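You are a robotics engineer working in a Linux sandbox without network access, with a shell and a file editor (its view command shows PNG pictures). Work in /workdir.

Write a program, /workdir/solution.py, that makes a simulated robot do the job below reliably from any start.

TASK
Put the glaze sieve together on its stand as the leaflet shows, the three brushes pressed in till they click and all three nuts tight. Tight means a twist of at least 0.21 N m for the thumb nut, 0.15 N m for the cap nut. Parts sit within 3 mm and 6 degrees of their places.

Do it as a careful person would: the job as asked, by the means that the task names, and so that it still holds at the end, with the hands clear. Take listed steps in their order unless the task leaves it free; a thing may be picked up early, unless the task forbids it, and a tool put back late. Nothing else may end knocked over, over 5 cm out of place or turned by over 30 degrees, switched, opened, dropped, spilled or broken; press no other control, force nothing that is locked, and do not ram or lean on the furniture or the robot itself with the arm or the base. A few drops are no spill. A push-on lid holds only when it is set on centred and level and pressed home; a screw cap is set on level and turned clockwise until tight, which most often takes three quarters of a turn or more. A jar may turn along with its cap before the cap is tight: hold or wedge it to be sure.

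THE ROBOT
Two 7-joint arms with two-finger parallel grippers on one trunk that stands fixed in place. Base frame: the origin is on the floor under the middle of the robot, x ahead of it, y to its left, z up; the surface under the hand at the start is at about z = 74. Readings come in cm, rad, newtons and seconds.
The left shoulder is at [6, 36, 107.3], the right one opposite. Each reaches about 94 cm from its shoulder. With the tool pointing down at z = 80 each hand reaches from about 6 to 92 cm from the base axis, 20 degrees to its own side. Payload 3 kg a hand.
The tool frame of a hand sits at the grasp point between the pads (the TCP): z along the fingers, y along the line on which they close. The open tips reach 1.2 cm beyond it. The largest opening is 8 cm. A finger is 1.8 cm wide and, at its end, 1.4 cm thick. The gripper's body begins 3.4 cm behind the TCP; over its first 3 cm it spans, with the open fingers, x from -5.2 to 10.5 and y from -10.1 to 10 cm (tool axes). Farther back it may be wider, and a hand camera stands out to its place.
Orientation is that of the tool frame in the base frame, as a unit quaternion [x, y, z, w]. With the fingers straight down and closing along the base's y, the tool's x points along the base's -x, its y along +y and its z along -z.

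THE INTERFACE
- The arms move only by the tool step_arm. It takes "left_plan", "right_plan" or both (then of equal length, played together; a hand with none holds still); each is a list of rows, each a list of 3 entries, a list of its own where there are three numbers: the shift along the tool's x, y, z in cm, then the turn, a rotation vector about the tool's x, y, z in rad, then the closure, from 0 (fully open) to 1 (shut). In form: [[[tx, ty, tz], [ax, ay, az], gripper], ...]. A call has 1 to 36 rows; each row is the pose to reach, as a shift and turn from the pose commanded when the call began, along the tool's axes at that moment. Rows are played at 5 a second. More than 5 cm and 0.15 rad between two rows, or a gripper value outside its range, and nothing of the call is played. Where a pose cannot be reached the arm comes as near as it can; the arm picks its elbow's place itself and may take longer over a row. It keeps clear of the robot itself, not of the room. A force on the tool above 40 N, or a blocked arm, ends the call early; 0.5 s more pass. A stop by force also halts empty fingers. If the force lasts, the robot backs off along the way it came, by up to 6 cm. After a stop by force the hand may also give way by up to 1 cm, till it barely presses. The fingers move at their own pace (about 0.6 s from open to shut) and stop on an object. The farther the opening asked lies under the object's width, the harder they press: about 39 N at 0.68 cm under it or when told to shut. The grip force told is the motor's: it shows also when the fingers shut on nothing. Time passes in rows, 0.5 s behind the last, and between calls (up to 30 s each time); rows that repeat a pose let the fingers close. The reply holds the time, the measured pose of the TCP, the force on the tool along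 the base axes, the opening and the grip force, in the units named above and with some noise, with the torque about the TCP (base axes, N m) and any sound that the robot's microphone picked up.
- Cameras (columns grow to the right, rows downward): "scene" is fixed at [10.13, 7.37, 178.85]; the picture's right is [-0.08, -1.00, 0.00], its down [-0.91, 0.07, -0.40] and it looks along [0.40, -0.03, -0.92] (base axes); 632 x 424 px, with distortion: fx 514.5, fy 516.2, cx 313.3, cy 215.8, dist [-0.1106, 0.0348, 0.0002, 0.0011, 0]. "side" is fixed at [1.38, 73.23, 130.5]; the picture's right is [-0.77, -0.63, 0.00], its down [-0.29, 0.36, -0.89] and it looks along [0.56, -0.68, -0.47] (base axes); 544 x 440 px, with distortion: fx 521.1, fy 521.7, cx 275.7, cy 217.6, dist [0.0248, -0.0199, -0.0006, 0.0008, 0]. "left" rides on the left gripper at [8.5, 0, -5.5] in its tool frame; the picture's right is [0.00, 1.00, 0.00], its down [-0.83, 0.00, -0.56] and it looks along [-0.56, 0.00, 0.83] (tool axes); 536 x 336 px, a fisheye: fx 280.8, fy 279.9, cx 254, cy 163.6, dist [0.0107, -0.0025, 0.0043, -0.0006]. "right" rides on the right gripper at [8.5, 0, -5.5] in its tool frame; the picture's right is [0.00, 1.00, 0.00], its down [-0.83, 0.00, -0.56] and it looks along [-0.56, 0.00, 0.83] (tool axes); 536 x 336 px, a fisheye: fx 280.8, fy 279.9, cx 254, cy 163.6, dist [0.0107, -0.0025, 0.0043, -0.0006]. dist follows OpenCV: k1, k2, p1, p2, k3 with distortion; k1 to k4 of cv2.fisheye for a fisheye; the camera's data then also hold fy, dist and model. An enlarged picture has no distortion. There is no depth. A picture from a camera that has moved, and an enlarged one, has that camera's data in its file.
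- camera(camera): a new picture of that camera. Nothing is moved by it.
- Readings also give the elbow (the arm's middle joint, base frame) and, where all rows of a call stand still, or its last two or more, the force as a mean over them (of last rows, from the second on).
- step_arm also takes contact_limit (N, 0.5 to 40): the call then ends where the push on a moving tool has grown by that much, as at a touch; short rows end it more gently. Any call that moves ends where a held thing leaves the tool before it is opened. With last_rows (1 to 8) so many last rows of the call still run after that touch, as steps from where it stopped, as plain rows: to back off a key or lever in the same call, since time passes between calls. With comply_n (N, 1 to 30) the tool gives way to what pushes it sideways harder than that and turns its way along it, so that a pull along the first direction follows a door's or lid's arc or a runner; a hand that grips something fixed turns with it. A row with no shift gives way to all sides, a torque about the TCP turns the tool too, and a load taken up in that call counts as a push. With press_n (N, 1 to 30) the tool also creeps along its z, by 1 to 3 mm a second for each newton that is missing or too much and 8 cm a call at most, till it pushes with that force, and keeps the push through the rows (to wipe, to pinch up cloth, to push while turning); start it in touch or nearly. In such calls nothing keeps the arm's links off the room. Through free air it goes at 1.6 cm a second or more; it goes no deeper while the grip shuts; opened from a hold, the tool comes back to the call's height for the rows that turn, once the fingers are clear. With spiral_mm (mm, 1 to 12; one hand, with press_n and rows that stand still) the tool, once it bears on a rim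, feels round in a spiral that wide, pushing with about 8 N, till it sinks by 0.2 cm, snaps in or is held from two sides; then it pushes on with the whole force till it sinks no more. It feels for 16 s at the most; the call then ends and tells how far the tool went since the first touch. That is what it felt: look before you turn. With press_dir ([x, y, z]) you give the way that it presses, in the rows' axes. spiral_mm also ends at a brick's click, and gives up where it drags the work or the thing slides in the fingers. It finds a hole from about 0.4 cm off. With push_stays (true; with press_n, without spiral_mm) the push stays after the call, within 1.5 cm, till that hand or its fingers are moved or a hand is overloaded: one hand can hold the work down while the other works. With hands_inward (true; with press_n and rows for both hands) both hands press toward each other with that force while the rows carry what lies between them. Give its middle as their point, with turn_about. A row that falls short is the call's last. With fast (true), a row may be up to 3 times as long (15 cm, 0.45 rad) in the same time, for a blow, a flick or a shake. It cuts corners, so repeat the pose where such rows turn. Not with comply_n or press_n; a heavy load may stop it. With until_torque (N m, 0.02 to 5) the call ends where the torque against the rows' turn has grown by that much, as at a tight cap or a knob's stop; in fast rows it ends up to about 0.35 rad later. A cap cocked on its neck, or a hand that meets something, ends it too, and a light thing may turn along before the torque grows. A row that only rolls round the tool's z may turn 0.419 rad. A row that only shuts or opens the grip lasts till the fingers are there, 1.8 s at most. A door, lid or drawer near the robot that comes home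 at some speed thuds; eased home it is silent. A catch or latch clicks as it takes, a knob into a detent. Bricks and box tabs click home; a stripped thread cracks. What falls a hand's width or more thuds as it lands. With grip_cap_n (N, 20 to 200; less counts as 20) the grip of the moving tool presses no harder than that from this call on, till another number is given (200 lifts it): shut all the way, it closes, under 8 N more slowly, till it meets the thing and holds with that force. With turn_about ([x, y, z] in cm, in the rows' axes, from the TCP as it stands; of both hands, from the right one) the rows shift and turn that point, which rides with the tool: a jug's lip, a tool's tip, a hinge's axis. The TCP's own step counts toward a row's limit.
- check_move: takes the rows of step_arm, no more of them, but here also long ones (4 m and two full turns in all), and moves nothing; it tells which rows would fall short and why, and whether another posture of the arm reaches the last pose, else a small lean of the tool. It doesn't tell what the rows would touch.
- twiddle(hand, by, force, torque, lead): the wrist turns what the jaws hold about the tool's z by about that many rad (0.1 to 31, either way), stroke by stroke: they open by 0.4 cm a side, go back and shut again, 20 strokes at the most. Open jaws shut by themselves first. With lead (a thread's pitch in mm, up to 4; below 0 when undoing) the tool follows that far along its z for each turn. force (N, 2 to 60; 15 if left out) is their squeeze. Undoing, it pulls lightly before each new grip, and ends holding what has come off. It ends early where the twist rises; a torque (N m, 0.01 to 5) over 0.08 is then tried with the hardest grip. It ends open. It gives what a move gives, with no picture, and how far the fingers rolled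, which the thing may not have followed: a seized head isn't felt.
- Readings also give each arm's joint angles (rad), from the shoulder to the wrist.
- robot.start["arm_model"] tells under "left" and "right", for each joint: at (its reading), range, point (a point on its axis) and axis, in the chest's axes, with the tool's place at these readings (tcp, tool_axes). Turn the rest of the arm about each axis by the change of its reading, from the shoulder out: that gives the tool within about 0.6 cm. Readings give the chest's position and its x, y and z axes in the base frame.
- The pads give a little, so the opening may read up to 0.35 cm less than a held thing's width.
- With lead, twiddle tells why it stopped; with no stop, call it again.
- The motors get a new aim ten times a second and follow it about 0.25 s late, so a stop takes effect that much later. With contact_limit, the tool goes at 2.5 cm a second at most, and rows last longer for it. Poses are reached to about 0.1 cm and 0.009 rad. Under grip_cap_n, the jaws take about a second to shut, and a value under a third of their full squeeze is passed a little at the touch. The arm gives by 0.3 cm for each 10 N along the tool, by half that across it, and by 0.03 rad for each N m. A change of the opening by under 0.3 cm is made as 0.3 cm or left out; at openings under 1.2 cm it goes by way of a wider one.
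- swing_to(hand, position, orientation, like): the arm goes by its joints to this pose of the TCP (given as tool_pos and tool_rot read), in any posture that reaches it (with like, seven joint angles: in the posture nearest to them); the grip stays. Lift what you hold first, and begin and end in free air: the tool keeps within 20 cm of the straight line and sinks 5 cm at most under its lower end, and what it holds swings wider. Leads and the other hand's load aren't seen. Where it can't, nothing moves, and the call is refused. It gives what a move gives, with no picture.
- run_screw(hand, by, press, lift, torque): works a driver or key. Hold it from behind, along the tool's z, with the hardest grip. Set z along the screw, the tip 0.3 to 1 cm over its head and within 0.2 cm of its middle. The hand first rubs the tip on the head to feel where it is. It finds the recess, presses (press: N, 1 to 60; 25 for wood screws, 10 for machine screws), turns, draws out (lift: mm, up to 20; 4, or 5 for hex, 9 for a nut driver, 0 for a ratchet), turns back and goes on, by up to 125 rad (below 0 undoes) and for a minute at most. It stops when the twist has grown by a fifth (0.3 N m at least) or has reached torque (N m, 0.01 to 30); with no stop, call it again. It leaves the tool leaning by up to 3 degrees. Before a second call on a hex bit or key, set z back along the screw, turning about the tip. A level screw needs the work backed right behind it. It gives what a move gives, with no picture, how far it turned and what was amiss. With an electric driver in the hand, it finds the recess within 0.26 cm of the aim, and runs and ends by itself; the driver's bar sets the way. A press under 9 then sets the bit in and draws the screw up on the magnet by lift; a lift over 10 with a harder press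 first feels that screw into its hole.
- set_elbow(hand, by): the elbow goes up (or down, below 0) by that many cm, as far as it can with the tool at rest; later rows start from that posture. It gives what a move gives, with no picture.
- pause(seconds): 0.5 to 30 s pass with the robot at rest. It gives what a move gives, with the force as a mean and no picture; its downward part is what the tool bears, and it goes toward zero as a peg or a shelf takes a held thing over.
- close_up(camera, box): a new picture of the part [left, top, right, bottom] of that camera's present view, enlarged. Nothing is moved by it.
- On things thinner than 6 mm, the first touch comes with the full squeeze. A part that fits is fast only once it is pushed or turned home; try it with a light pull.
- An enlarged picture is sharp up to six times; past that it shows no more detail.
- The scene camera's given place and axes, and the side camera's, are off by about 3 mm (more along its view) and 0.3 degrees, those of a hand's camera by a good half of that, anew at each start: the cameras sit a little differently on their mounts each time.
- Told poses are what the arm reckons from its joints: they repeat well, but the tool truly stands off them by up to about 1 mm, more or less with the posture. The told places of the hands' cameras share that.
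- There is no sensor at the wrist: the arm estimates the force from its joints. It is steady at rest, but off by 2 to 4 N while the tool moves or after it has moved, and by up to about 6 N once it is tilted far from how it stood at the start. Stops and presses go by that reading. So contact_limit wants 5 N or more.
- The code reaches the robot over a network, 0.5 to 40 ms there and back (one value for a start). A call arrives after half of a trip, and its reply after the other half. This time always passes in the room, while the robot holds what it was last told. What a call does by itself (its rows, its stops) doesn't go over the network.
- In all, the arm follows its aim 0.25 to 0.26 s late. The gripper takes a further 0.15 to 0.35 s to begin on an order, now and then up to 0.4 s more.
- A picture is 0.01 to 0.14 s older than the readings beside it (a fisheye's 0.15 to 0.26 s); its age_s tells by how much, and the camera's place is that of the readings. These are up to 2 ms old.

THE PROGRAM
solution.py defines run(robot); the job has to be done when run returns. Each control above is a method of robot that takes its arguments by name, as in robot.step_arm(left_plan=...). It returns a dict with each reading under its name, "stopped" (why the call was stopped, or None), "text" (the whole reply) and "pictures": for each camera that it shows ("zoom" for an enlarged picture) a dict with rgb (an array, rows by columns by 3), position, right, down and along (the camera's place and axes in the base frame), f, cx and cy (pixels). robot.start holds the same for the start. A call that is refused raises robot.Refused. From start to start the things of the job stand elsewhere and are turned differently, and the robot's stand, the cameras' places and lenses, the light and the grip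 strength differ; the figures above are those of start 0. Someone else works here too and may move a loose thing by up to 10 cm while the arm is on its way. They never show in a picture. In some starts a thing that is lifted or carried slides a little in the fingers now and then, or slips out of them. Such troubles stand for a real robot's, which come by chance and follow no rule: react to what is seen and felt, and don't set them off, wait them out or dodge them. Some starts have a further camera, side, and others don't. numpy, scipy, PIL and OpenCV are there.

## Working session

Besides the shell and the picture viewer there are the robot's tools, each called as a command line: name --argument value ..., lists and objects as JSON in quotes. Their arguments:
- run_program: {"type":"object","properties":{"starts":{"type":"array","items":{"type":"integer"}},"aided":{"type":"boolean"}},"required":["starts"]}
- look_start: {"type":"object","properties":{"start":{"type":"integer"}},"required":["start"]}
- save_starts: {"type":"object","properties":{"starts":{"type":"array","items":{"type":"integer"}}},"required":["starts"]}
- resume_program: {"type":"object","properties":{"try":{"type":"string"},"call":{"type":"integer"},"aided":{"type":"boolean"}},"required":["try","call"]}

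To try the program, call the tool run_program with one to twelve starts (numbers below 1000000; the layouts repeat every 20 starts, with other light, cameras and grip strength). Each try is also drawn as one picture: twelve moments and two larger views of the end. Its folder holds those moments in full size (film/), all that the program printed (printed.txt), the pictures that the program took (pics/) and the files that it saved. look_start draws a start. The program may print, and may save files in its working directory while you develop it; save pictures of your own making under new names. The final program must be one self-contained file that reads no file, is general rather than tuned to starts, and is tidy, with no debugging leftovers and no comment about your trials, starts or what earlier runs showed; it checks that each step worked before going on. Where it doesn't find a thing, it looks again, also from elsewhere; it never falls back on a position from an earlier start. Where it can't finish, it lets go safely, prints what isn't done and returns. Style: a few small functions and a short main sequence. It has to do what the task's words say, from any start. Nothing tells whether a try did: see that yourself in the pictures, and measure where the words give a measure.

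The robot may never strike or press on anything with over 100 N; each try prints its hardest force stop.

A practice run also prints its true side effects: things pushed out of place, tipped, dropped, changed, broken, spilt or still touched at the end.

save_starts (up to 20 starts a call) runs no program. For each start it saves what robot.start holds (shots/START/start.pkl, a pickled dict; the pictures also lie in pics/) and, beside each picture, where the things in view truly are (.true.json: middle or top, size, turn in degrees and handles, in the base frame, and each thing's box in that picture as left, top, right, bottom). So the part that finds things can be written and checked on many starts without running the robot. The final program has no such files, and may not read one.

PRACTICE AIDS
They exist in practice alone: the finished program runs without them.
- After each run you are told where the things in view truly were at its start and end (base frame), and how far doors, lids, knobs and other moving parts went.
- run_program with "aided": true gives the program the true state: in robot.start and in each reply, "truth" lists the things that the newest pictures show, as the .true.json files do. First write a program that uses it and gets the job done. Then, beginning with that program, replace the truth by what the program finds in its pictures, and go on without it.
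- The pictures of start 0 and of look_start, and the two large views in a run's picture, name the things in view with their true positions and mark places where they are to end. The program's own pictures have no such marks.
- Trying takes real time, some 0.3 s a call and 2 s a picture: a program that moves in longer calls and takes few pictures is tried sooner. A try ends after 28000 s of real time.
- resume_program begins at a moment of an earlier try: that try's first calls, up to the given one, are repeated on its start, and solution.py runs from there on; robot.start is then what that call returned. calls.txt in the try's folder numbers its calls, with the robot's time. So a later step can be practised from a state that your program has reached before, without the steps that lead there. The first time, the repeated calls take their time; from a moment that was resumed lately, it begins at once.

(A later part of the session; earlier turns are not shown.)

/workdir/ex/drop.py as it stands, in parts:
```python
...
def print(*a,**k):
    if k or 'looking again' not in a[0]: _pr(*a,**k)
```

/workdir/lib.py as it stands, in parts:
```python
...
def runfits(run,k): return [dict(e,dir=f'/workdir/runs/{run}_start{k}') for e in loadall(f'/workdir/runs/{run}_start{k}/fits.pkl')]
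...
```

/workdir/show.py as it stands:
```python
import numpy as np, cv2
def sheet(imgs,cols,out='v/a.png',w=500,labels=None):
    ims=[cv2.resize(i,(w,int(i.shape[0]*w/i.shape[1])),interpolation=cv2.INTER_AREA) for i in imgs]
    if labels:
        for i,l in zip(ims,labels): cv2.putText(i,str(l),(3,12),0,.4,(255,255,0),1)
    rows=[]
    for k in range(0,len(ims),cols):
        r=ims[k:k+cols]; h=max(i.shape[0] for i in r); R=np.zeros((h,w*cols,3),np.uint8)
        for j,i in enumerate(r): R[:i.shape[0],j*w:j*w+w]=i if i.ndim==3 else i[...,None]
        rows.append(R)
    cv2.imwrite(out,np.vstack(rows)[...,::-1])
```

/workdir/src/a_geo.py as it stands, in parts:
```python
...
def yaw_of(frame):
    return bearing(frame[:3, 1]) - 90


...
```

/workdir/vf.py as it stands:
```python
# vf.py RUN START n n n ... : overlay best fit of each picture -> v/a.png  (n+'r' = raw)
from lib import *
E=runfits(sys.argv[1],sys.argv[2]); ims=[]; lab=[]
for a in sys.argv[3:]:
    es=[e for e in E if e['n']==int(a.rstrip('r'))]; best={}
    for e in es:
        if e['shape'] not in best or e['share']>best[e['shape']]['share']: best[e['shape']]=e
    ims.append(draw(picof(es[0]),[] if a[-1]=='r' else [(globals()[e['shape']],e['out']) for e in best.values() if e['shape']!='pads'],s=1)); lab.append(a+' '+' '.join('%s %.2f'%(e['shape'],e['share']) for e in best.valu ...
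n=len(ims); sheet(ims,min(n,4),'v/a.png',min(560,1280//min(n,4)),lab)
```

```bash
cd /workdir && head -22 runs/036_start205/printed.txt | sed 's/right hand out of reach, approached as far as the arm can/OOR/' | cut -c1-200
```

```text
home t8.7 [ 35.  -55.  110.    0.    0.1   0. ] [-0.02 -0.75 -0.48  2.6  -0.33  1.25 -0.28] [-10. -39. 136.] 
  up t9.9 [ 35. -55. 110.   0.   0.   0.] [-0.35 -0.67 -0.2   2.61 -0.14  1.2  -0.46] [ -7. -33. 137.] ['OOR: row 1']
  up t10.8 [ 35. -55. 110.   0.   0.   0.] [-0.35 -0.68 -0.2   2.61 -0.14  1.2  -0.46] [ -7. -33. 137.] ['OOR: row 1']
go t13.3 [ 32.9 -23.1 100.   26.    0.  -10.1] [ 0.2  -0.89  0.31  3.03  0.34  0.82 -0.24] [-14. -38. 133.] 
go t14.8 [ 33.  -22.9  88.1  26.    0.  -10.1] [-0.46 -0.83  1.32  3.02  1.4   0.75 -0.87] [-10. -19. 130.] 
  up t15.8 [ 33. -23.  88.  26.   0. -10.] [-0.38 -0.68  1.23  3.03  1.3   0.6  -0.83] [ -8. -22. 134.] ['OOR: row 1']
go t16.9 [ 33.  -23.  100.   26.    0.  -10.1] [-0.32 -1.17  0.87  2.97  0.93  1.14 -0.68] [-18. -21. 125.] 
  up t18.4 [ 33.1 -23.  100.   26.    0.  -10. ] [ 0.16 -0.89  0.36  3.03  0.39  0.83 -0.28] [-14. -36. 133.] ['OOR: row 1']
go t21.9 [ 56.9 -19.   99.9 110.2   0.4  10.4] [ 0.13  0.06  0.24  2.19 -0.25  0.92 -1.4 ] [ 16. -33. 138.] 
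  up t22.8 [ 56.9 -19.   99.9 110.    0.2  10.3] [ 0.13  0.06  0.24  2.19 -0.25  0.91 -1.4 ] [ 16. -33. 138.] ['OOR: row 1']
go t26.9 [ 35.  -55.1 110.   -0.1   0.3   0.2] [-0.46 -0.66 -0.11  2.61 -0.07  1.2  -0.52] [ -6. -31. 137.] 
  up t27.7 [ 35.1 -55.  110.    0.1   0.3   0.3] [-0.46 -0.66 -0.11  2.61 -0.07  1.2  -0.52] [ -6. -31. 137.] ['OOR: row 1']
go t30.7 [ 70.1 -29.1  95.1 -37.4  -0.1 -24.3] [-0.18  0.35  0.33  2.02 -0.76  0.61  1.36] [ 24. -37. 134.] 
  up t31.5 [ 70.1 -29.1  95.  -37.2   0.  -24.3] [-0.18  0.35  0.33  2.02 -0.76  0.6   1.36] [ 24. -37. 134.] ['OOR: row 1']
go t35.0 [ 54.  -22.1  90.1  60.2  -0.1 -20.3] [-1.15  0.45  1.27  2.54 -0.49  0.29 -0.54] [ 20. -47. 135.] 
  up t36.5 [ 54. -22.  90.  60.   0. -20.] [-0.93  0.24  1.15  2.55  0.15  0.26 -1.  ] [ 19. -40. 137.] ['OOR: row 1']
go t42.4 [ 57.  -16.   98.  192.1   0.1  28.2] [-1.02  0.05  1.33  2.49 -0.56  0.17 -2.52] [ 15. -35. 139.] 
  up t43.2 [ 57.  -16.   98.  191.9   0.   28. ] [-1.02  0.05  1.34  2.49 -0.56  0.17 -2.52] [ 15. -35. 139.] ['OOR: row 1']
go t50.2 [ 35.1 -55.1 110.    0.2  -0.   -0.1] [-1.34 -0.83  0.64  2.58  0.47  1.31 -1.01] [  6. -17. 134.] 
  up t51.6 [ 35.1 -55.1 109.9   0.2   0.    0. ] [-0.84 -0.67  0.23  2.61  0.15  1.2  -0.72] [ -1. -25. 137.] ['OOR: row 1']
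  up t53.4 [ 35.1 -55.1 110.    0.3  -0.   -0.1] [-1.69 -1.08  0.85  2.55  0.73  1.5  -1.26] [ 15. -12. 127.] []
go t56.9 [ 72.1 -23.1  99.9 -53.2  -0.2 -23.8] [-1.79 -1.46  1.47  1.72  1.22  1.3   0.57] [ 21.  -7. 112.] 
```

```bash
cd /workdir && for k in 205 207 213 216 218; do echo == $k; grep "fit measure_stand" runs/035_start$k/log.txt | cut -c1-100; tail -5 runs/035_start$k/log.txt | cut -c1-260; done; echo; W=200 ./lg 035 213 "MOUNT thumb" 400 | grep -v "aim\|find_\|twiddle\|step_arm" | head -60; cat runs/035_start213/printed.txt
```

```text
== 205
  43   31    fit measure_stand p009 STAND 0.73 [66.65 12.17 74.  ] y2.1 t0.0 d [0.21 0.23 0.  ] 
1557 1490    fit find_nut p160 CAP 0.71 [66.92 11.89 90.76] y51.0 t0.0 d [ 0.15 -0.12 -0.2 ] ERR [ 0.13 -0.   -0.09] y-169 t2
1557 1490 tighten ok
1563 1500    fit point_crank p161 CRANK 0.62 [66.82 12.11 89.69] y-126.5 t0.0 d [ 0.14 -0.04 -0.01] ERR [0.01 0.16 0.09] y-127 t2
1606 1521   twiddle 688 left {'by': 5.574093277385366} [66.75, 12.15, 92.43] F [-1.4, -0.4, 2.6] w 3.92 ['fingers rolled: 5.568', 'strokes: 3']
1611 1531 free_hands ok
== 207
  53   31    fit measure_stand p009 STAND 0.71 [50.59 12.34 74.  ] y-1.0 t0.0 d [ 0.25 -0.29  0.  ] 
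1346 1348    fit find_nut p108 CAP 0.75 [50.79 12.32 90.71] y-68.6 t0.0 d [ 0.15  0.04 -0.14] ERR [-0.01  0.01 -0.14] y111 t1
1346 1348 tighten ok
1354 1361    fit point_crank p109 CRANK 0.58 [50.76 12.45 89.66] y-61.9 t0.0 d [-0.04  0.02 -0.04] ERR [0.26 0.2  0.06] y-64 t1
1363 1366   twiddle 611 left {'by': 0.4721368330805479} [50.86, 12.33, 92.38] F [2.2, -1.5, 0.8] w 3.95 ['fingers rolled: 0.471', 'strokes: 1']
1367 1375 free_hands ok
== 213
  48   33    fit measure_stand p009 STAND 0.73 [66.1  1.  74. ] y-10.2 t0.0 d [-0.18  0.08  0.  ] 
1713 1791    fit find_nut p212 CAP 0.57 [66.04  0.99 90.67] y-39.2 t0.0 d [ 0.01  0.08 -0.1 ] ERR [ 0.05 -0.01 -0.18] y-2 t1
1713 1791 tighten ok
1719 1802    fit point_crank p213 CRANK 0.63 [66.19  1.02 89.65] y107.5 t0.0 d [ 0.01  0.07 -0.05] ERR [0.12 0.05 0.05] y108 t1
1741 1811   twiddle 906 right {'by': 3.588992795063087} [66.11, 0.99, 92.18] F [-1.5, 0.4, 0.0] w 3.89 ['fingers rolled: 3.595', 'strokes: 2']
1745 1819 free_hands ok
== 216
  53   33    fit measure_stand p007 STAND 0.74 [51.31 -3.16 74.  ] y-5.7 t0.0 d [0.28 0.02 0.  ] 
1636 1625    fit find_nut p166 CAP 0.70 [51.28 -3.11 90.74] y36.7 t0.0 d [ 0.02  0.12 -0.12] ERR [-0.01 -0.1  -0.11] y-59 t0
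1636 1625 tighten ok
1643 1637    fit point_crank p167 CRANK 0.66 [51.39 -3.04 89.65] y-65.9 t0.0 d [ 0.07  0.14 -0.05] ERR [ 0.13 -0.07  0.05] y-67 t0
1653 1643   twiddle 800 left {'by': 0.48502616322859937} [51.57, -3.18, 92.26] F [2.2, -0.3, 3.1] w 3.4 ['stopped: the force on the tool passed its limit at 40 N (the readings are from after the stop); the commanded ', 'fingers rolled: 0.489', 'strokes: 1']
1657 1652 free_hands ok
== 218
  55   32    fit measure_stand p009 STAND 0.75 [67.68  1.01 74.  ] y-11.0 t0.0 d [-0.16 -0.09  0.  ]
2093 1784    fit find_nut p167 CAP 0.80 [67.82  1.08 90.73] y51.2 t0.0 d [ 0.04 -0.02 -0.01] ERR [ 0.13  0.08 -0.12] y-26 t0
2093 1784 tighten ok
2100 1795    fit point_crank p168 CRANK 0.65 [67.76  1.08 89.6 ] y108.1 t0.0 d [-0.09 -0.11 -0.1 ] ERR [-0.03  0.1  -0.  ] y108 t0
2168 1840   twiddle 763 right {'by': 3.6136772523465885} [67.75, 0.98, 92.15] F [-2.5, -0.2, -1.8] w 3.96 ['fingers rolled: 3.613', 'strokes: 6']
2173 1848 free_hands ok

 514 520 === MOUNT thumb nut call 347
 519 529 in_reach plan_to_seat 32 thumb nut 6.3 left [ 57. 7. 76. 0. 0. -35.] [ 68. 11. 91. -70. 0. -35.]
 528 546 recognise p077 thumb nut r2 0.54 [56.34 7.08 74. ] y0.0 t0.0
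 532 548 recognise p078 thumb nut r11 0.71 [64.22 10.34 75.48] y99.0 t90.0
 532 548 look_at ok 9.32
 532 548 pick_up ok
 532 548 in_reach plan_to_seat 0 None
 533 548 in_reach plan_to_seat 150 thumb nut 0.7 left [ 67. 27. 75. -50. 0. 0.] [ 68. 11. 90. -90. 0. 0.]
 540 561 recognise p079 thumb nut r2 0.64 [66.93 26.99 74. ] y0.0 t0.0
 540 561 look_at ok 0.25
 544 566 pick_up ok
 559 580 set_in ok
 562 584 fit is_seated p082 NUT 0.78 [67.88 10.53 88.88] y-40.3 t1.4 d [ 0.04 -0.09 -0.12] ERR [ 0.08 0.01 -0.07] y112 t0
 562 584 leave_seated ok
 701 761 tighten ok
 701 761 === MOUNT thumb nut call 406
 702 761 in_reach plan_to_seat 0 None
 702 761 in_reach plan_to_open_spot 0 None
 702 761 in_reach plan_to_open_spot 0 None
 707 770 free_hands ok
 724 770 in_reach plan_to_seat 32 thumb nut 4.7 right [ 57. 7. 76. -10. 0. -35.] [ 64. -9. 91. 80. 0. -35.]
 733 797 recognise p099 thumb nut r2 0.53 [56.21 5.35 75.48] y77.7 t90.0
 737 799 recognise p100 thumb nut r11 0.56 [60.03 6.44 75.48] y-99.8 t90.0
 737 799 look_at ok 4.70
 737 799 pick_up ok
 737 799 in_reach plan_to_seat 0 None
 737 799 in_reach plan_to_open_spot 0 None
 737 799 in_reach plan_to_open_spot 0 None
 744 813 free_hands ok
 761 813 in_reach plan_to_seat 32 thumb nut 4.7 right [ 57. 7. 76. -10. 0. -35.] [ 64. -9. 91. 80. 0. -35.]
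 770 838 recognise p113 thumb nut r2 0.58 [56.31 5.4 75.48] y78.5 t90.0
 773 840 recognise p114 thumb nut r11 0.53 [58.24 -4.57 75.48] y42.9 t90.0
 773 840 look_at ok 2.87
 773 840 pick_up ok
 773 840 in_reach plan_to_seat 0 None
 774 840 in_reach plan_to_open_spot 0 None
 774 840 in_reach plan_to_open_spot 0 None
 774 840 in_reach plan_to_open_spot 0 None
 776 840 in_reach plan_to_open_spot 24 thumb nut 8.6 right [ 56. 6. 76. -11. 0. -39.] [ 44. -18. 76. 69. 0. -39.]
 782 855 recognise p115 thumb nut r2 0.57 [54.63 6.57 75.48] y89.6 t90.0
 785 857 recognise p116 thumb nut r11 0.51 [56.77 7.24 75.5 ] y0.0 t180.0
 785 857 look_at ok 2.43
 785 857 pick_up ok
 785 857 in_reach plan_to_seat 0 None
 786 857 in_reach plan_to_open_spot 0 None
 786 857 in_reach plan_to_open_spot 0 None
 786 857 in_reach plan_to_open_spot 0 None
 787 857 in_reach plan_to_open_spot 16 thumb nut 6.6 right [55. 7. 76. -0. 0. -9.] [ 44. -18. 76. 80. 0. 51.]
 793 869 recognise p117 thumb nut r2 0.61 [56.68 7.07 74. ] y0.0 t0.0
 793 869 look_at ok 3.53
 793 869 pick_up ok
 794 869 in_reach plan_to_seat 32 thumb nut 3.9 right [ 57. 7. 76. -29. 0. -27.] [ 64. -9. 91. 50. 0. -27.]
 800 879 recognise p118 thumb nut r2 0.52 [56.3 7.12 74. ] y0.0 t0.0
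 803 881 recognise p119 thumb nut r11 0.55 [56.64 6.76 75.5 ] y0.0 t180.0
 803 881 look_at ok 3.38
 803 881 pick_up ok
 803 881 in_reach plan_to_seat 0 None
 803 881 in_reach plan_to_open_spot 0 None
 804 881 in_reach plan_to_open_spot 0 None
 804 881 in_reach plan_to_open_spot 0 None
no hand can get at the thumb nut; looking again
no hand can get at the thumb nut; looking again
no hand can get at the thumb nut; looking again
The sieve is together.
real 1745 s
```

```bash
cd /workdir && export OMP_NUM_THREADS=1; python3 vf.py 035 213 77 78 99 113 115 117 118 119; W=200 ./lg 035 213 "MOUNT thumb" 400 | grep -v "aim\|find_\|twiddle\|step_arm" | sed -n 60,75p
```

```text
 804 881 in_reach plan_to_open_spot 0 None
 805 881 in_reach plan_to_open_spot 4 thumb nut 5.6 right [ 56. 7. 76. -10. 0. -35.] [ 44. -18. 76. 80. 0. 55.]
 812 896 recognise p120 thumb nut r2 0.66 [55.5 6.08 75.48] y84.1 t90.0
 812 896 look_at ok 3.24
 812 896 pick_up ok
 812 896 in_reach plan_to_seat 0 None
 812 896 in_reach plan_to_open_spot 0 None
 812 896 in_reach plan_to_open_spot 0 None
 812 896 in_reach plan_to_open_spot 0 None
 813 896 in_reach plan_to_open_spot 20 thumb nut 8.5 right [ 55. 7. 76. -6. 0. -26.] [ 44. -18. 76. 74. 0. 54.]
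 819 906 recognise p121 thumb nut r2 0.56 [56.56 7.04 74. ] y0.0 t0.0
 822 908 recognise p122 thumb nut r11 0.63 [56.61 6.99 74. ] y0.0 t0.0
 822 908 look_at ok 2.87
 822 908 pick_up ok
 823 908 in_reach plan_to_seat 36 thumb nut 4.0 right [ 57. 7. 76. -12. 0. -35.] [ 64. -9. 91. 80. 0. -35.]
 830 921 recognise p123 thumb nut r2 0.55 [55.74 5.2 75.48] y75.5 t90.0
```

View /workdir/v/a.png

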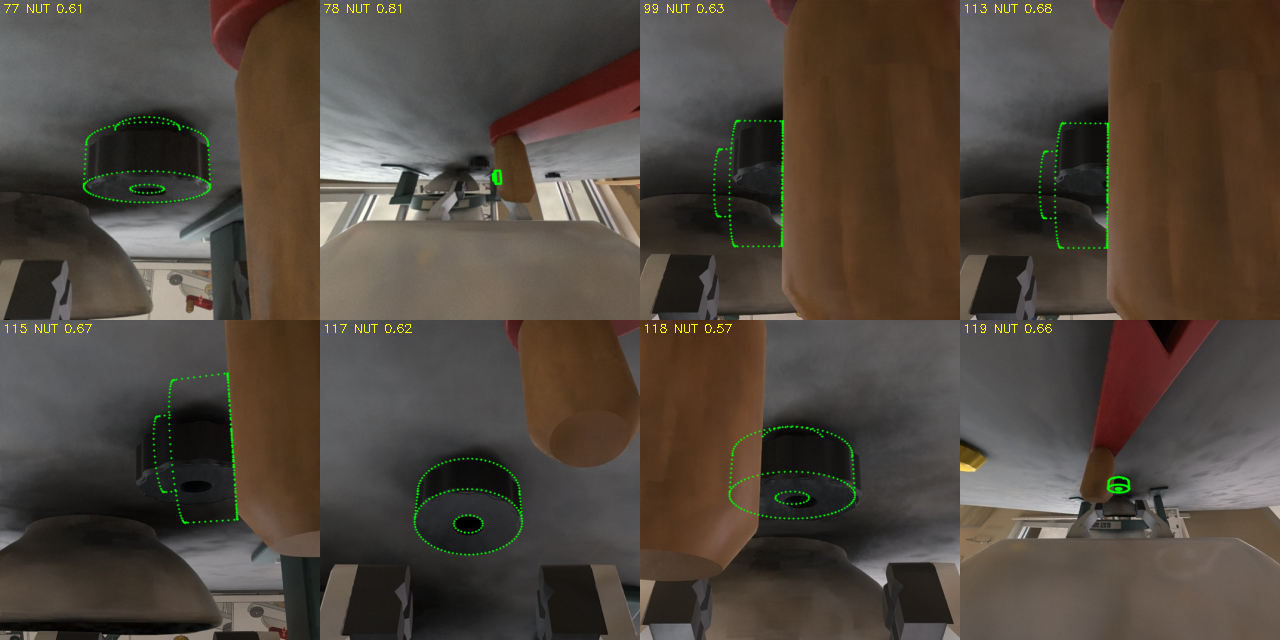

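```bash
cd /workdir && W=190 ./lg 035 208 "MOUNT crank" 45; echo; W=190 ./lg 035 205 "MOUNT crank" 22; grep "crank r\(2\|11\)" runs/035_*/log.txt | cut -c10-120
```

```text
 836 920 === MOUNT crank call 453
 837 920 in_reach plan_to_seat 0 None
 843 933 in_reach plan_to_open_spot 150 crank 2.6 left [ 74. 25. 78. -122. 0. 0.] [ 48. -9. 78. -80. 0. 0.]
 850 945 recognise p093 crank r2 0.65 [70.51 21.51 74. ] y37.9 t0.0
 850 945 look_at ok 0.18
 853 950 pick_up ok
 861 958 step_arm 468 left {} [51.61, -5.11, 80.59] F [1.8, 0.4, -1.4] w 0.0 ['row 31 (left hand): the held thing left the tool; the commanded pose is now the measured one']
 861 958 stand_down TROUBLE the crank slipped out of the fingers
 866 970 free_hands ok
 902 1020 in_reach plan_to_seat 0 None
 902 1020 in_reach plan_to_open_spot 0 None
 902 1020 in_reach plan_to_open_spot 0 None
 906 1027 free_hands ok
 940 1076 in_reach plan_to_seat 0 None
 940 1076 in_reach plan_to_open_spot 0 None
 940 1076 in_reach plan_to_open_spot 0 None
 944 1084 free_hands ok
1056 1230 in_reach plan_to_seat 0 None
1056 1230 in_reach plan_to_open_spot 0 None
1057 1230 in_reach plan_to_open_spot 0 None
1059 1236 free_hands ok
1091 1283 in_reach plan_to_seat 0 None
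1091 1283 in_reach plan_to_open_spot 0 None
1091 1283 in_reach plan_to_open_spot 0 None
1095 1291 free_hands ok
1205 1436 in_reach plan_to_seat 0 None
1205 1436 in_reach plan_to_open_spot 0 None
1205 1436 in_reach plan_to_open_spot 0 None
1208 1442 free_hands ok

1112 1172 === MOUNT crank call 596
1118 1184 in_reach plan_to_seat 1 crank 7.0 left [ 50. 17. 75. -179. 0. 10.] [ 67. 12. 91. -27. 0. 10.]
1125 1197 recognise p149 crank r2 0.64 [50.59 16.95 74. ] y-179.5 t0.0
1125 1197 look_at ok 0.24
1129 1204 pick_up ok
1136 1213 fit aim p150 CRANK 0.75 [66.68 12.15 93.5 ] y-27.5 t0.3 d [-0.01 0.07 0.04] ERR [0.03 0.07 0.11] y-27 t0
1136 1213 fit find_seat p150 ROTOR 0.72 [66.69 12.17 82.2 ] y61.8 t0.0 d [0.01 0.07 0. ] ERR [-0.02 0.1 -0.05] y-27 t0
1136 1213 aim goal [ 67.22 11.84 91.13 -27.84 -0.3 10.2 ] held [0.36 0.05 1.52]
1139 1215 fit aim p151 CRANK 0.77 [66.7 12.15 92.64] y-28.0 t0.4 d [ 0.01 -0.06 0.1 ] ERR [-0.04 0.06 0.14] y-28 t0
1139 1215 fit find_seat p151 ROTOR 0.72 [66.69 12.15 82.2 ] y61.9 t0.0 d [ 0. -0.01 0. ] ERR [-0.02 0.09 -0.05] y-27 t0
1139 1215 aim goal [ 67.2 11.88 91.08 -27.78 0.22 10.25] held [ 0.33 -0. 1.46]
1144 1220 step_arm 620 left {'cl': 10} [67.25, 11.83, 91.1] F [-1.9, 0.5, 7.1] w 2.12 []
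1145 1221 set_in ok
1154 1226 turn_to_helper ok
1158 1230 fit is_seated p152 CRANK 0.66 [66.81 12.15 89.61] y-117.4 t4.0 d [ 0.13 -0. -0.09] ERR [0.03 0.09 0.04] y-117 t6
1158 1230 leave_seated ok
1158 1230 === MOUNT cap nut call 627
1159 1230 in_reach plan_to_seat 150 cap nut 1.6 left [ 51. -7. 76. -90. 0. 0.] [ 67. 12. 93. -70. 0. 0.]
1164 1240 recognise p153 cap nut r2 0.74 [51.1 -6.64 74. ] y0.0 t0.0
1164 1240 look_at ok 0.22
1166 1244 pick_up ok
1175 1254 fit aim p154 CAP 0.83 [66.73 12.12 93.54] y51.0 t1.3 d [ 0.09 -0.01 0.07] ERR [ 0.05 0.11 -0.11] y-4 t0
start205/log.txt: 189  110 recognise p000 crank r2 0.00 [78.46  7.93 74.  ] y97.2 t0.0
start205/log.txt: 197  111 recognise p000 crank r11 0.00 [78.46  7.93 74.  ] y97.2 t0.0
start205/log.txt: 287  171 recognise p082 crank r2 0.63 [78.52  8.02 74.  ] y96.6 t0.0
start205/log.txt: 303  192 recognise p083 crank r2 0.70 [50.51 17.09 74.  ] y-178.8 t0.0
start205/log.txt:1125 1197 recognise p149 crank r2 0.64 [50.59 16.95 74.  ] y-179.5 t0.0
start206/log.txt: 974 1048 recognise p099 crank r2 0.65 [55.59  5.83 74.  ] y-177.0 t0.0
start206/log.txt: 992 1069 recognise p100 crank r2 0.64 [ 53.14 -15.63  74.  ] y-139.5 t0.0
start206/log.txt:1004 1092 recognise p101 crank r2 0.68 [ 53.25 -15.51  74.  ] y-139.6 t0.0
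start206/log.txt:1100 1174 recognise p108 crank r2 0.67 [ 51.09 -17.29  74.  ] y-39.1 t0.0
start206/log.txt:1125 1206 recognise p117 crank r2 0.69 [ 51.07 -17.31  74.  ] y-39.1 t0.0
start206/log.txt:1234 1293 recognise p124 crank r2 0.67 [ 51.08 -17.34  74.  ] y-40.0 t0.0
start206/log.txt:1261 1325 recognise p133 crank r2 0.65 [ 51.04 -17.31  74.  ] y-39.9 t0.0
start206/log.txt:1364 1410 recognise p140 crank r2 0.72 [ 51.13 -17.18  74.  ] y-42.8 t0.0
start206/log.txt:1494 1591 recognise p166 crank r2 0.75 [ 51.16 -17.2   74.  ] y-42.9 t0.0
start206/log.txt:1605 1675 recognise p173 crank r2 0.72 [ 51.08 -17.27  74.  ] y-45.0 t0.0
start206/log.txt:1634 1707 recognise p182 crank r2 0.71 [ 51.07 -17.25  74.  ] y-45.0 t0.0
start206/log.txt:1732 1787 recognise p189 crank r2 0.73 [ 51.08 -17.2   74.  ] y-50.8 t0.0
start206/log.txt:1866 1968 recognise p214 crank r2 0.71 [ 51.07 -17.18  74.  ] y-50.7 t0.0
start206/log.txt:1964 2049 recognise p221 crank r2 0.69 [ 51.03 -17.21  74.  ] y-56.7 t0.0
start207/log.txt: 932 1041 recognise p095 crank r2 0.67 [ 71.4  -19.04  74.  ] y-177.4 t0.0
start208/log.txt: 850  945 recognise p093 crank r2 0.65 [70.51 21.51 74.  ] y37.9 t0.0
start210/log.txt:1084 1179 recognise p128 crank r2 0.42 [ 74.77 -36.67  74.  ] y-145.4 t0.0
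start210/log.txt:1091 1181 recognise p129 crank r11 0.55 [ 74.83 -37.49  74.  ] y-153.7 t0.0
start210/log.txt:1099 1194 recognise p130 crank r2 0.55 [ 75.03 -37.18  74.  ] y-152.0 t0.0
start210/log.txt:1107 1196 recognise p131 crank r11 0.58 [ 74.8  -37.42  74.  ] y-153.6 t0.0
start210/log.txt:1127 1228 recognise p132 crank r2 0.49 [45.75 22.75 74.  ] y-76.6 t0.0
start210/log.txt:1135 1230 recognise p133 crank r11 0.56 [46.03 22.34 74.  ] y-78.7 t0.0
start210/log.txt:1148 1257 recognise p134 crank r2 0.70 [45.93 22.98 74.  ] y-78.5 t0.0
start210/log.txt:1152 1262 recognise p135 crank r2 0.72 [45.95 22.99 74.  ] y-78.5 t0.0
start210/log.txt:1237 1340 recognise p142 crank r2 0.73 [58.01 25.2  74.  ] y-42.8 t0.0
start210/log.txt:1257 1364 recognise p149 crank r2 0.71 [58.03 25.23 74.  ] y-42.9 t0.0
start210/log.txt:1360 1447 recognise p156 crank r2 0.72 [58.07 25.1  74.  ] y-43.4 t0.0
start210/log.txt:1383 1472 recognise p164 crank r2 0.71 [58.07 25.08 74.  ] y-43.4 t0.0
start210/log.txt:1491 1561 recognise p171 crank r2 0.72 [58.07 25.19 74.  ] y-45.5 t0.0
start210/log.txt:1619 1735 recognise p197 crank r2 0.70 [58.06 25.2  74.  ] y-45.6 t0.0
start210/log.txt:1730 1818 recognise p204 crank r2 0.70 [58.01 25.1  74.  ] y-49.1 t0.0
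start210/log.txt:1752 1842 recognise p211 crank r2 0.70 [58.   25.12 74.  ] y-49.2 t0.0
start210/log.txt:1838 1916 recognise p218 crank r2 0.71 [58.   25.13 74.  ] y-50.1 t0.0
start210/log.txt:1965 2089 recognise p244 crank r2 0.71 [58.   25.11 74.  ] y-50.1 t0.0
start210/log.txt:2046 2158 recognise p251 crank r2 0.72 [57.98 25.12 74.  ] y-50.7 t0.0
start213/log.txt: 159   80 recognise p043 crank r2 0.67 [80.35 -5.82 74.  ] y169.3 t0.0
start213/log.txt: 174  100 recognise p044 crank r2 0.65 [47.9  13.43 74.  ] y-58.6 t0.0
start213/log.txt:1222 1451 recognise p197 crank r2 0.63 [47.89 13.46 74.  ] y-58.6 t0.0
start213/log.txt:1239 1471 recognise p198 crank r2 0.65 [ 42.84 -15.99  74.  ] y-59.9 t0.0
start213/log.txt:1245 1481 recognise p199 crank r2 0.72 [ 42.72 -15.88  74.  ] y-60.0 t0.0
start216/log.txt:1155 1314 recognise p153 crank r2 0.67 [ 61.69 -36.06  74.  ] y60.3 t0.0
start218/log.txt: 193  118 recognise p044 crank r2 0.66 [83.15 -1.43 74.  ] y135.8 t0.0
start218/log.txt: 210  139 recognise p045 crank r2 0.68 [ 55.42 -13.89  74.  ] y139.9 t0.0
start218/log.txt:1100 1176 recognise p146 crank r2 0.70 [ 55.59 -13.97  74.  ] y140.1 t0.0
start218/log.txt:1111 1193 recognise p147 crank r2 0.70 [ 47.8  -26.63  74.  ] y119.3 t0.0
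start218/log.txt:1116 1200 recognise p148 crank r2 0.66 [ 47.96 -26.69  74.  ] y119.3 t0.0
```

```bash
cd /workdir && export OMP_NUM_THREADS=1; awk '$1>866' runs/035_start208/log.txt | grep "recognise" | awk '$7>0.5 || $8+0>0.5' | head -24 | cut -c1-120; W=200 ./lg 035 205 "MOUNT screen" 14; python3 - <<'E'
from lib import *
E=runfits('035',208); e=E[-1]
for e in E[::-1]:
    t=[t for t in e['truth'] if 'crank' in t['name']]
    if t: print(t); break
print([ (e['n'],e['out'][:3,3],yaw_of(e['out'])) for e in E if e['who']=='measure_stand'])
E
ls runs/035_start208 | head -3; ls runs/035_start208/film
```

```text
 871  970 recognise p094 crank r3 0.68 [54.27 -6.04 75.15] y67.5 t90.0
 872  970 recognise p095 crank r3 0.58 [54.04 -5.79 75.15] y67.4 t90.0
 873  970 recognise p096 cap nut r3 0.45 [52.57  0.72 75.27] y-47.7 t90.0
 874  970 recognise p097 cap nut r3 0.24 [48.36 17.26 74.  ] y0.0 t0.0
 875  970 recognise p098 cap nut r3 0.15 [ 9.2  50.89 74.  ] y0.0 t0.0
 894 1008 recognise p099 cap nut r3 0.29 [53.65  0.73 74.  ] y0.0 t0.0
 900 1018 recognise p100 cap nut r3 0.66 [49.31 16.85 74.  ] y0.0 t0.0
 902 1020 recognise p101 cap nut r3 0.31 [52.72  0.84 75.27] y-58.6 t90.0
 912 1027 recognise p102 crank r3 0.67 [54.26 -6.04 75.15] y67.5 t90.0
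 914 1027 recognise p103 crank r3 0.59 [54.05 -5.8  75.15] y67.4 t90.0
 915 1027 recognise p104 cap nut r3 0.38 [52.23  0.43 75.27] y-44.3 t90.0
 916 1027 recognise p105 cap nut r3 0.26 [48.76 17.53 75.27] y155.9 t90.0
 916 1027 recognise p106 cap nut r3 0.17 [ 9.79 50.87 74.  ] y0.0 t0.0
 932 1064 recognise p107 cap nut r3 0.29 [53.64  0.73 74.  ] y0.0 t0.0
 938 1074 recognise p108 cap nut r3 0.67 [49.3  16.88 74.  ] y0.0 t0.0
 940 1076 recognise p109 cap nut r3 0.30 [52.88  0.59 75.27] y-68.3 t90.0
 949 1084 recognise p110 crank r3 0.68 [54.26 -6.04 75.15] y67.5 t90.0
 951 1084 recognise p111 crank r3 0.56 [54.03 -5.77 75.15] y67.4 t90.0
 952 1084 recognise p112 cap nut r3 0.43 [52.54  0.7  75.27] y-46.0 t90.0
 953 1084 recognise p113 cap nut r3 0.26 [48.76 17.52 75.27] y155.9 t90.0
 976 1124 recognise p114 crank r3 0.63 [54.51 -6.08 75.15] y67.1 t90.0
 985 1136 recognise p115 crank r3 0.71 [54.38 -6.04 75.15] y69.0 t90.0
 987 1138 recognise p116 crank r3 0.70 [54.38 -6.04 75.15] y68.9 t90.0
 990 1140 recognise p117 crank r3 0.69 [54.38 -6.04 75.15] y69.0 t90.0
 139 38 === MOUNT screen call 63
 150 38 in_reach plan_to_open_spot 128 brush 6.1 left [ 76. 2. 77. -200. 0. 10.] [ 51. 2. 77. -80. 0. 10.]
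 164 76 recognise p045 brush r2 0.71 [76.5 1.75 74. ] y0.0 t0.0
 164 76 look_at ok 0.05
 166 82 pick_up ok
 174 92 step_arm 79 left {'cl': 7} [51.05, 1.52, 77.56] F [-0.9, 0.3, 4.4] w 2.64 []
 178 97 recognise p046 brush r2 0.74 [51.06 1.49 74. ] y0.0 t0.0
 178 97 look_at ok 0.06
 178 97 stand_down ok
 183 97 in_reach plan_to_open_spot 48 crank 4.5 left [ 78. 13. 78. -13. 0. 0.] [ 50. 19. 78. -70. 0. 0.]
 189 110 recognise p000 crank r2 0.00 [78.46 7.93 74. ] y97.2 t0.0
 197 111 recognise p000 crank r11 0.00 [78.46 7.93 74. ] y97.2 t0.0
 197 111 look_at TROUBLE the crank is not where it was
 197 111 pick_up TROUBLE the crank is not where it was
[{'name': 'sieve crank', 'centre': [54.4, -2.7, 75.0], 'size': [7.4, 2.3, 4.6], 'yaw': 132.0, 'tilt': 91, 'foot_top_z': [73.7, 76.3]}]
[(9, array([60.59, 13.27, 74.  ]), np.float64(-12.642453894093421))]
calls.txt
film
film.png
00_0s.png
01_39s.png
02_88s.png
03_142s.png
04_233s.png
05_364s.png
06_498s.png
07_733s.png
08_970s.png
09_1084s.png
10_1236s.png
11_1443s.png
```

```bash
cd /workdir && cat t22.py; cat bench3.py; export OMP_NUM_THREADS=1; python3 vf.py 035 208 94 115 115r
```

```text
from bench3 import *
r=np.random.default_rng(int(sys.argv[1]))
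def stand_down(b,arm,place):
    p=b.plan.part; p.frame=place@inv(b.plan.pick)@p.frame; b.loose.append(p); LOG.append('>%d t%d>'%(arm.coordinates(place)[5],tilt_of(p.frame)))
    t=tilt_of(p.frame)
    if p.kind.name=='brush' and 45<t<135: t=78
    p.frame=pose(on_table(p.middle))@p.kind.lying(bearing(p.frame[:3,2]) if 5<t<175 else yaw_of(p.frame),t,bearing(p.frame[2,:2]*(-1,1)) if 5<t<175 else 0)
import bench3; bench3.stand_down=stand_down
for name in sys.argv[2:] or ('rotor','brush','bush','thumb nut','crank','cap nut'):
  for tp in KINDS[name].toppled:
   for i in range(2 if name!='rotor' else 4):
    k=int(r.integers(20)); b=mkbench(k); kind=KINDS[name]
    for n in PARTS[:PARTS.index(name)]:
        p=next(p for p in b.loose if p.kind.name==n); b.loose.remove(p); p.frame=b.stand@pose((0,9.7*(n=='thumb nut'),p.kind.seat),90); b.mounted.append(p)
    ps=[p for p in b.loose if p.kind.name==name]; part=ps[0]; b.loose=[p for p in b.loose if p not in ps[1:]]; m=part.middle
    while True:
        part.frame=pose(on_table(m+r.normal(size=3)*3))@kind.lying(r.uniform(0,360),*tp)
        if distance_to(b.things(part),moved(part.frame,kind.shape.surface())).min()>.2: break
    LOG.clear(); t0=time.time(); s=str(moved(inv(b.stand),part.middle)[:2].round())
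    try: bench3.fetch(b,name,b.stand@pose((0,9.7*(name=='thumb nut')+3.3*(name=='brush'),kind.seat)))
    except bench3.Trouble: LOG.append('FAIL')
    print(k,name,tp,s,''.join(LOG),'%ds'%(time.time()-t0),flush=True)
from bench1 import *
for f in ('a_geo','b_vision','c_arm','d_job'): exec(open(f'/workdir/src/{f}.py').read())
def mkarm(side):
    a=Arm.__new__(Arm); a.side=side; a.sign=1 if side=='left' else -1; a.shoulder=np.array([6,36*a.sign,107.3]); a.home=pose((35,55*a.sign,110),0,180); a.load=None
    a.readings={side+'_tool_pos':a.home[:3,3],side+'_tool_rot':[0,1,0,0],side+'_width':4}; a.reaches=lambda *g:all(norm(a.wrist_joint(f)[0]-a.shoulder)<69 for f in g); return a
def synth(k):
    from scipy.spatial import cKDTree
    r=np.random.default_rng(k); b=mkbench(k%20); old=b.stand
    b.stand=pose(r.uniform(50.5,68.5)*heading(r.uniform(-14,14))+(0,0,74),r.uniform(-13,13)); b.leaflet=b.stand@pose((r.uniform(20.5,24),r.uniform(-10,10),0),r.uniform(-6,6))
    xy=lambda s,f:moved(f,s.surface())[:,:2]; trees=[(cKDTree(xy(STAND,b.stand)),.4),(cKDTree(xy(LEAFLET,b.leaflet)),2.3)]
    for p in b.loose:
        for n in range(2000):
            m=moved(inv(old),p.middle)+np.r_[r.uniform(-1,1,2)*(3+n/10),0]; yaw=yaw_of(p.frame)-yaw_of(old)+r.uniform(-8,8) if p.kind.name=='bridge' else r.uniform(0,360)
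            f=b.stand@pose(m*(1,1,0))@p.kind.lying(yaw); P=xy(p.kind.shape,f)
            if m[0]>-20 and -41<m[1]<38 and min(norm((moved(b.stand,m)-a.shoulder)[:2]) for a in b.arms)<84 and all(t.query(P[::2])[0].min()>g for t,g in trees): break
        p.frame=f; trees.append((cKDTree(P),2.3))
    b.spots=[on_table((p.middle+q.middle)/2) for p,q in combinations(b.loose,2)]; return b
def mkbench(k):
    if k>=20: return synth(k)
    T,S=layout(k); b=Bench.__new__(Bench); b.arms=[mkarm('left'),mkarm('right')]; b.stand=S; b.mounted=[]; b.tried=[]; b.loose=[Part(KINDS[KN[t['name']]],tpose(t)) for t in T]
    try: b.leaflet=pickle.load(open(f'data/leaf{k}.pkl','rb'))
    except FileNotFoundError:
        sc,_=scene_set(k+20); b.leaflet=scan(Picture(sc),LEAFLET,[pose(yaw=y) for y in range(-32,32,2)],S[:3,3]+(22,0,0),18)[0][1]; pickle.dump(b.leaflet,open(f'data/leaf{k}.pkl','wb'))
    b.spots=[on_table((p.middle+q.middle)/2) for p,q in combinations(b.loose,2)]; return b
LOG=[]
def pick_up(b,plan):
    LOG.append('%s%d'%(plan.arm.side[0],round(plan.arm.coordinates(plan.pick)[5]))+('(%d)'%plan.cost)*int(plan.cost>7)); b.loose.remove(plan.part); b.plan=plan; return True
def stand_down(b,arm,place):
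    p=b.plan.part; p.frame=place@inv(b.plan.pick)@p.frame; b.loose.append(p); LOG.append('>'+p.kind.name[:2]+'>')
def slide(b,p): p.part.frame=p.place@inv(p.grip.hand); LOG.append('slide%s,%s(%d)>'%((p.place-p.pick)[:2,3].round(),p.arm.side[0],p.cost))
if __name__=='__main__':
  for k in (range(int(sys.argv[1]),20,2) if len(sys.argv)==2 else map(int,sys.argv[2:])):
    b=mkbench(k); out=[]
    for name,at,yaw in [('screen',(0,0),0),('rotor',(0,0),60)]+[('brush',3.3*heading(a)[:2],0) for a in (60,180,300)]+[('hopper',(0,0),0),('bridge',(0,0),90),('bush',(0,0),0),('thumb nut',(0,9.7),0),('thumb nut',(0,-9.7),0),('crank',(0,0),(-30,90,210)[k%3]),('cap nut',(0,0),0)]:
        seat=b.stand@pose((*at,KINDS[name].seat),yaw); s=name[:2]+':'
        try:
            LOG.clear(); bring_forward(b); s=''.join(LOG).upper()+s; LOG.clear(); part=fetch(b,name,seat).part; b.loose.append(part); s+=''.join(LOG)
        except Trouble as e: s+='FAIL'; part=min((p for p in b.loose if p.kind.name==name),key=lambda p:gap(p.frame,b.stand)); s+=str(part.middle[:2].round())+str(moved(inv(b.stand),part.middle)[:2].round())
        b.loose.remove(part); part.frame=seat; b.mounted.append(part); out.append(s)
    print(k,*out,flush=True)
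```

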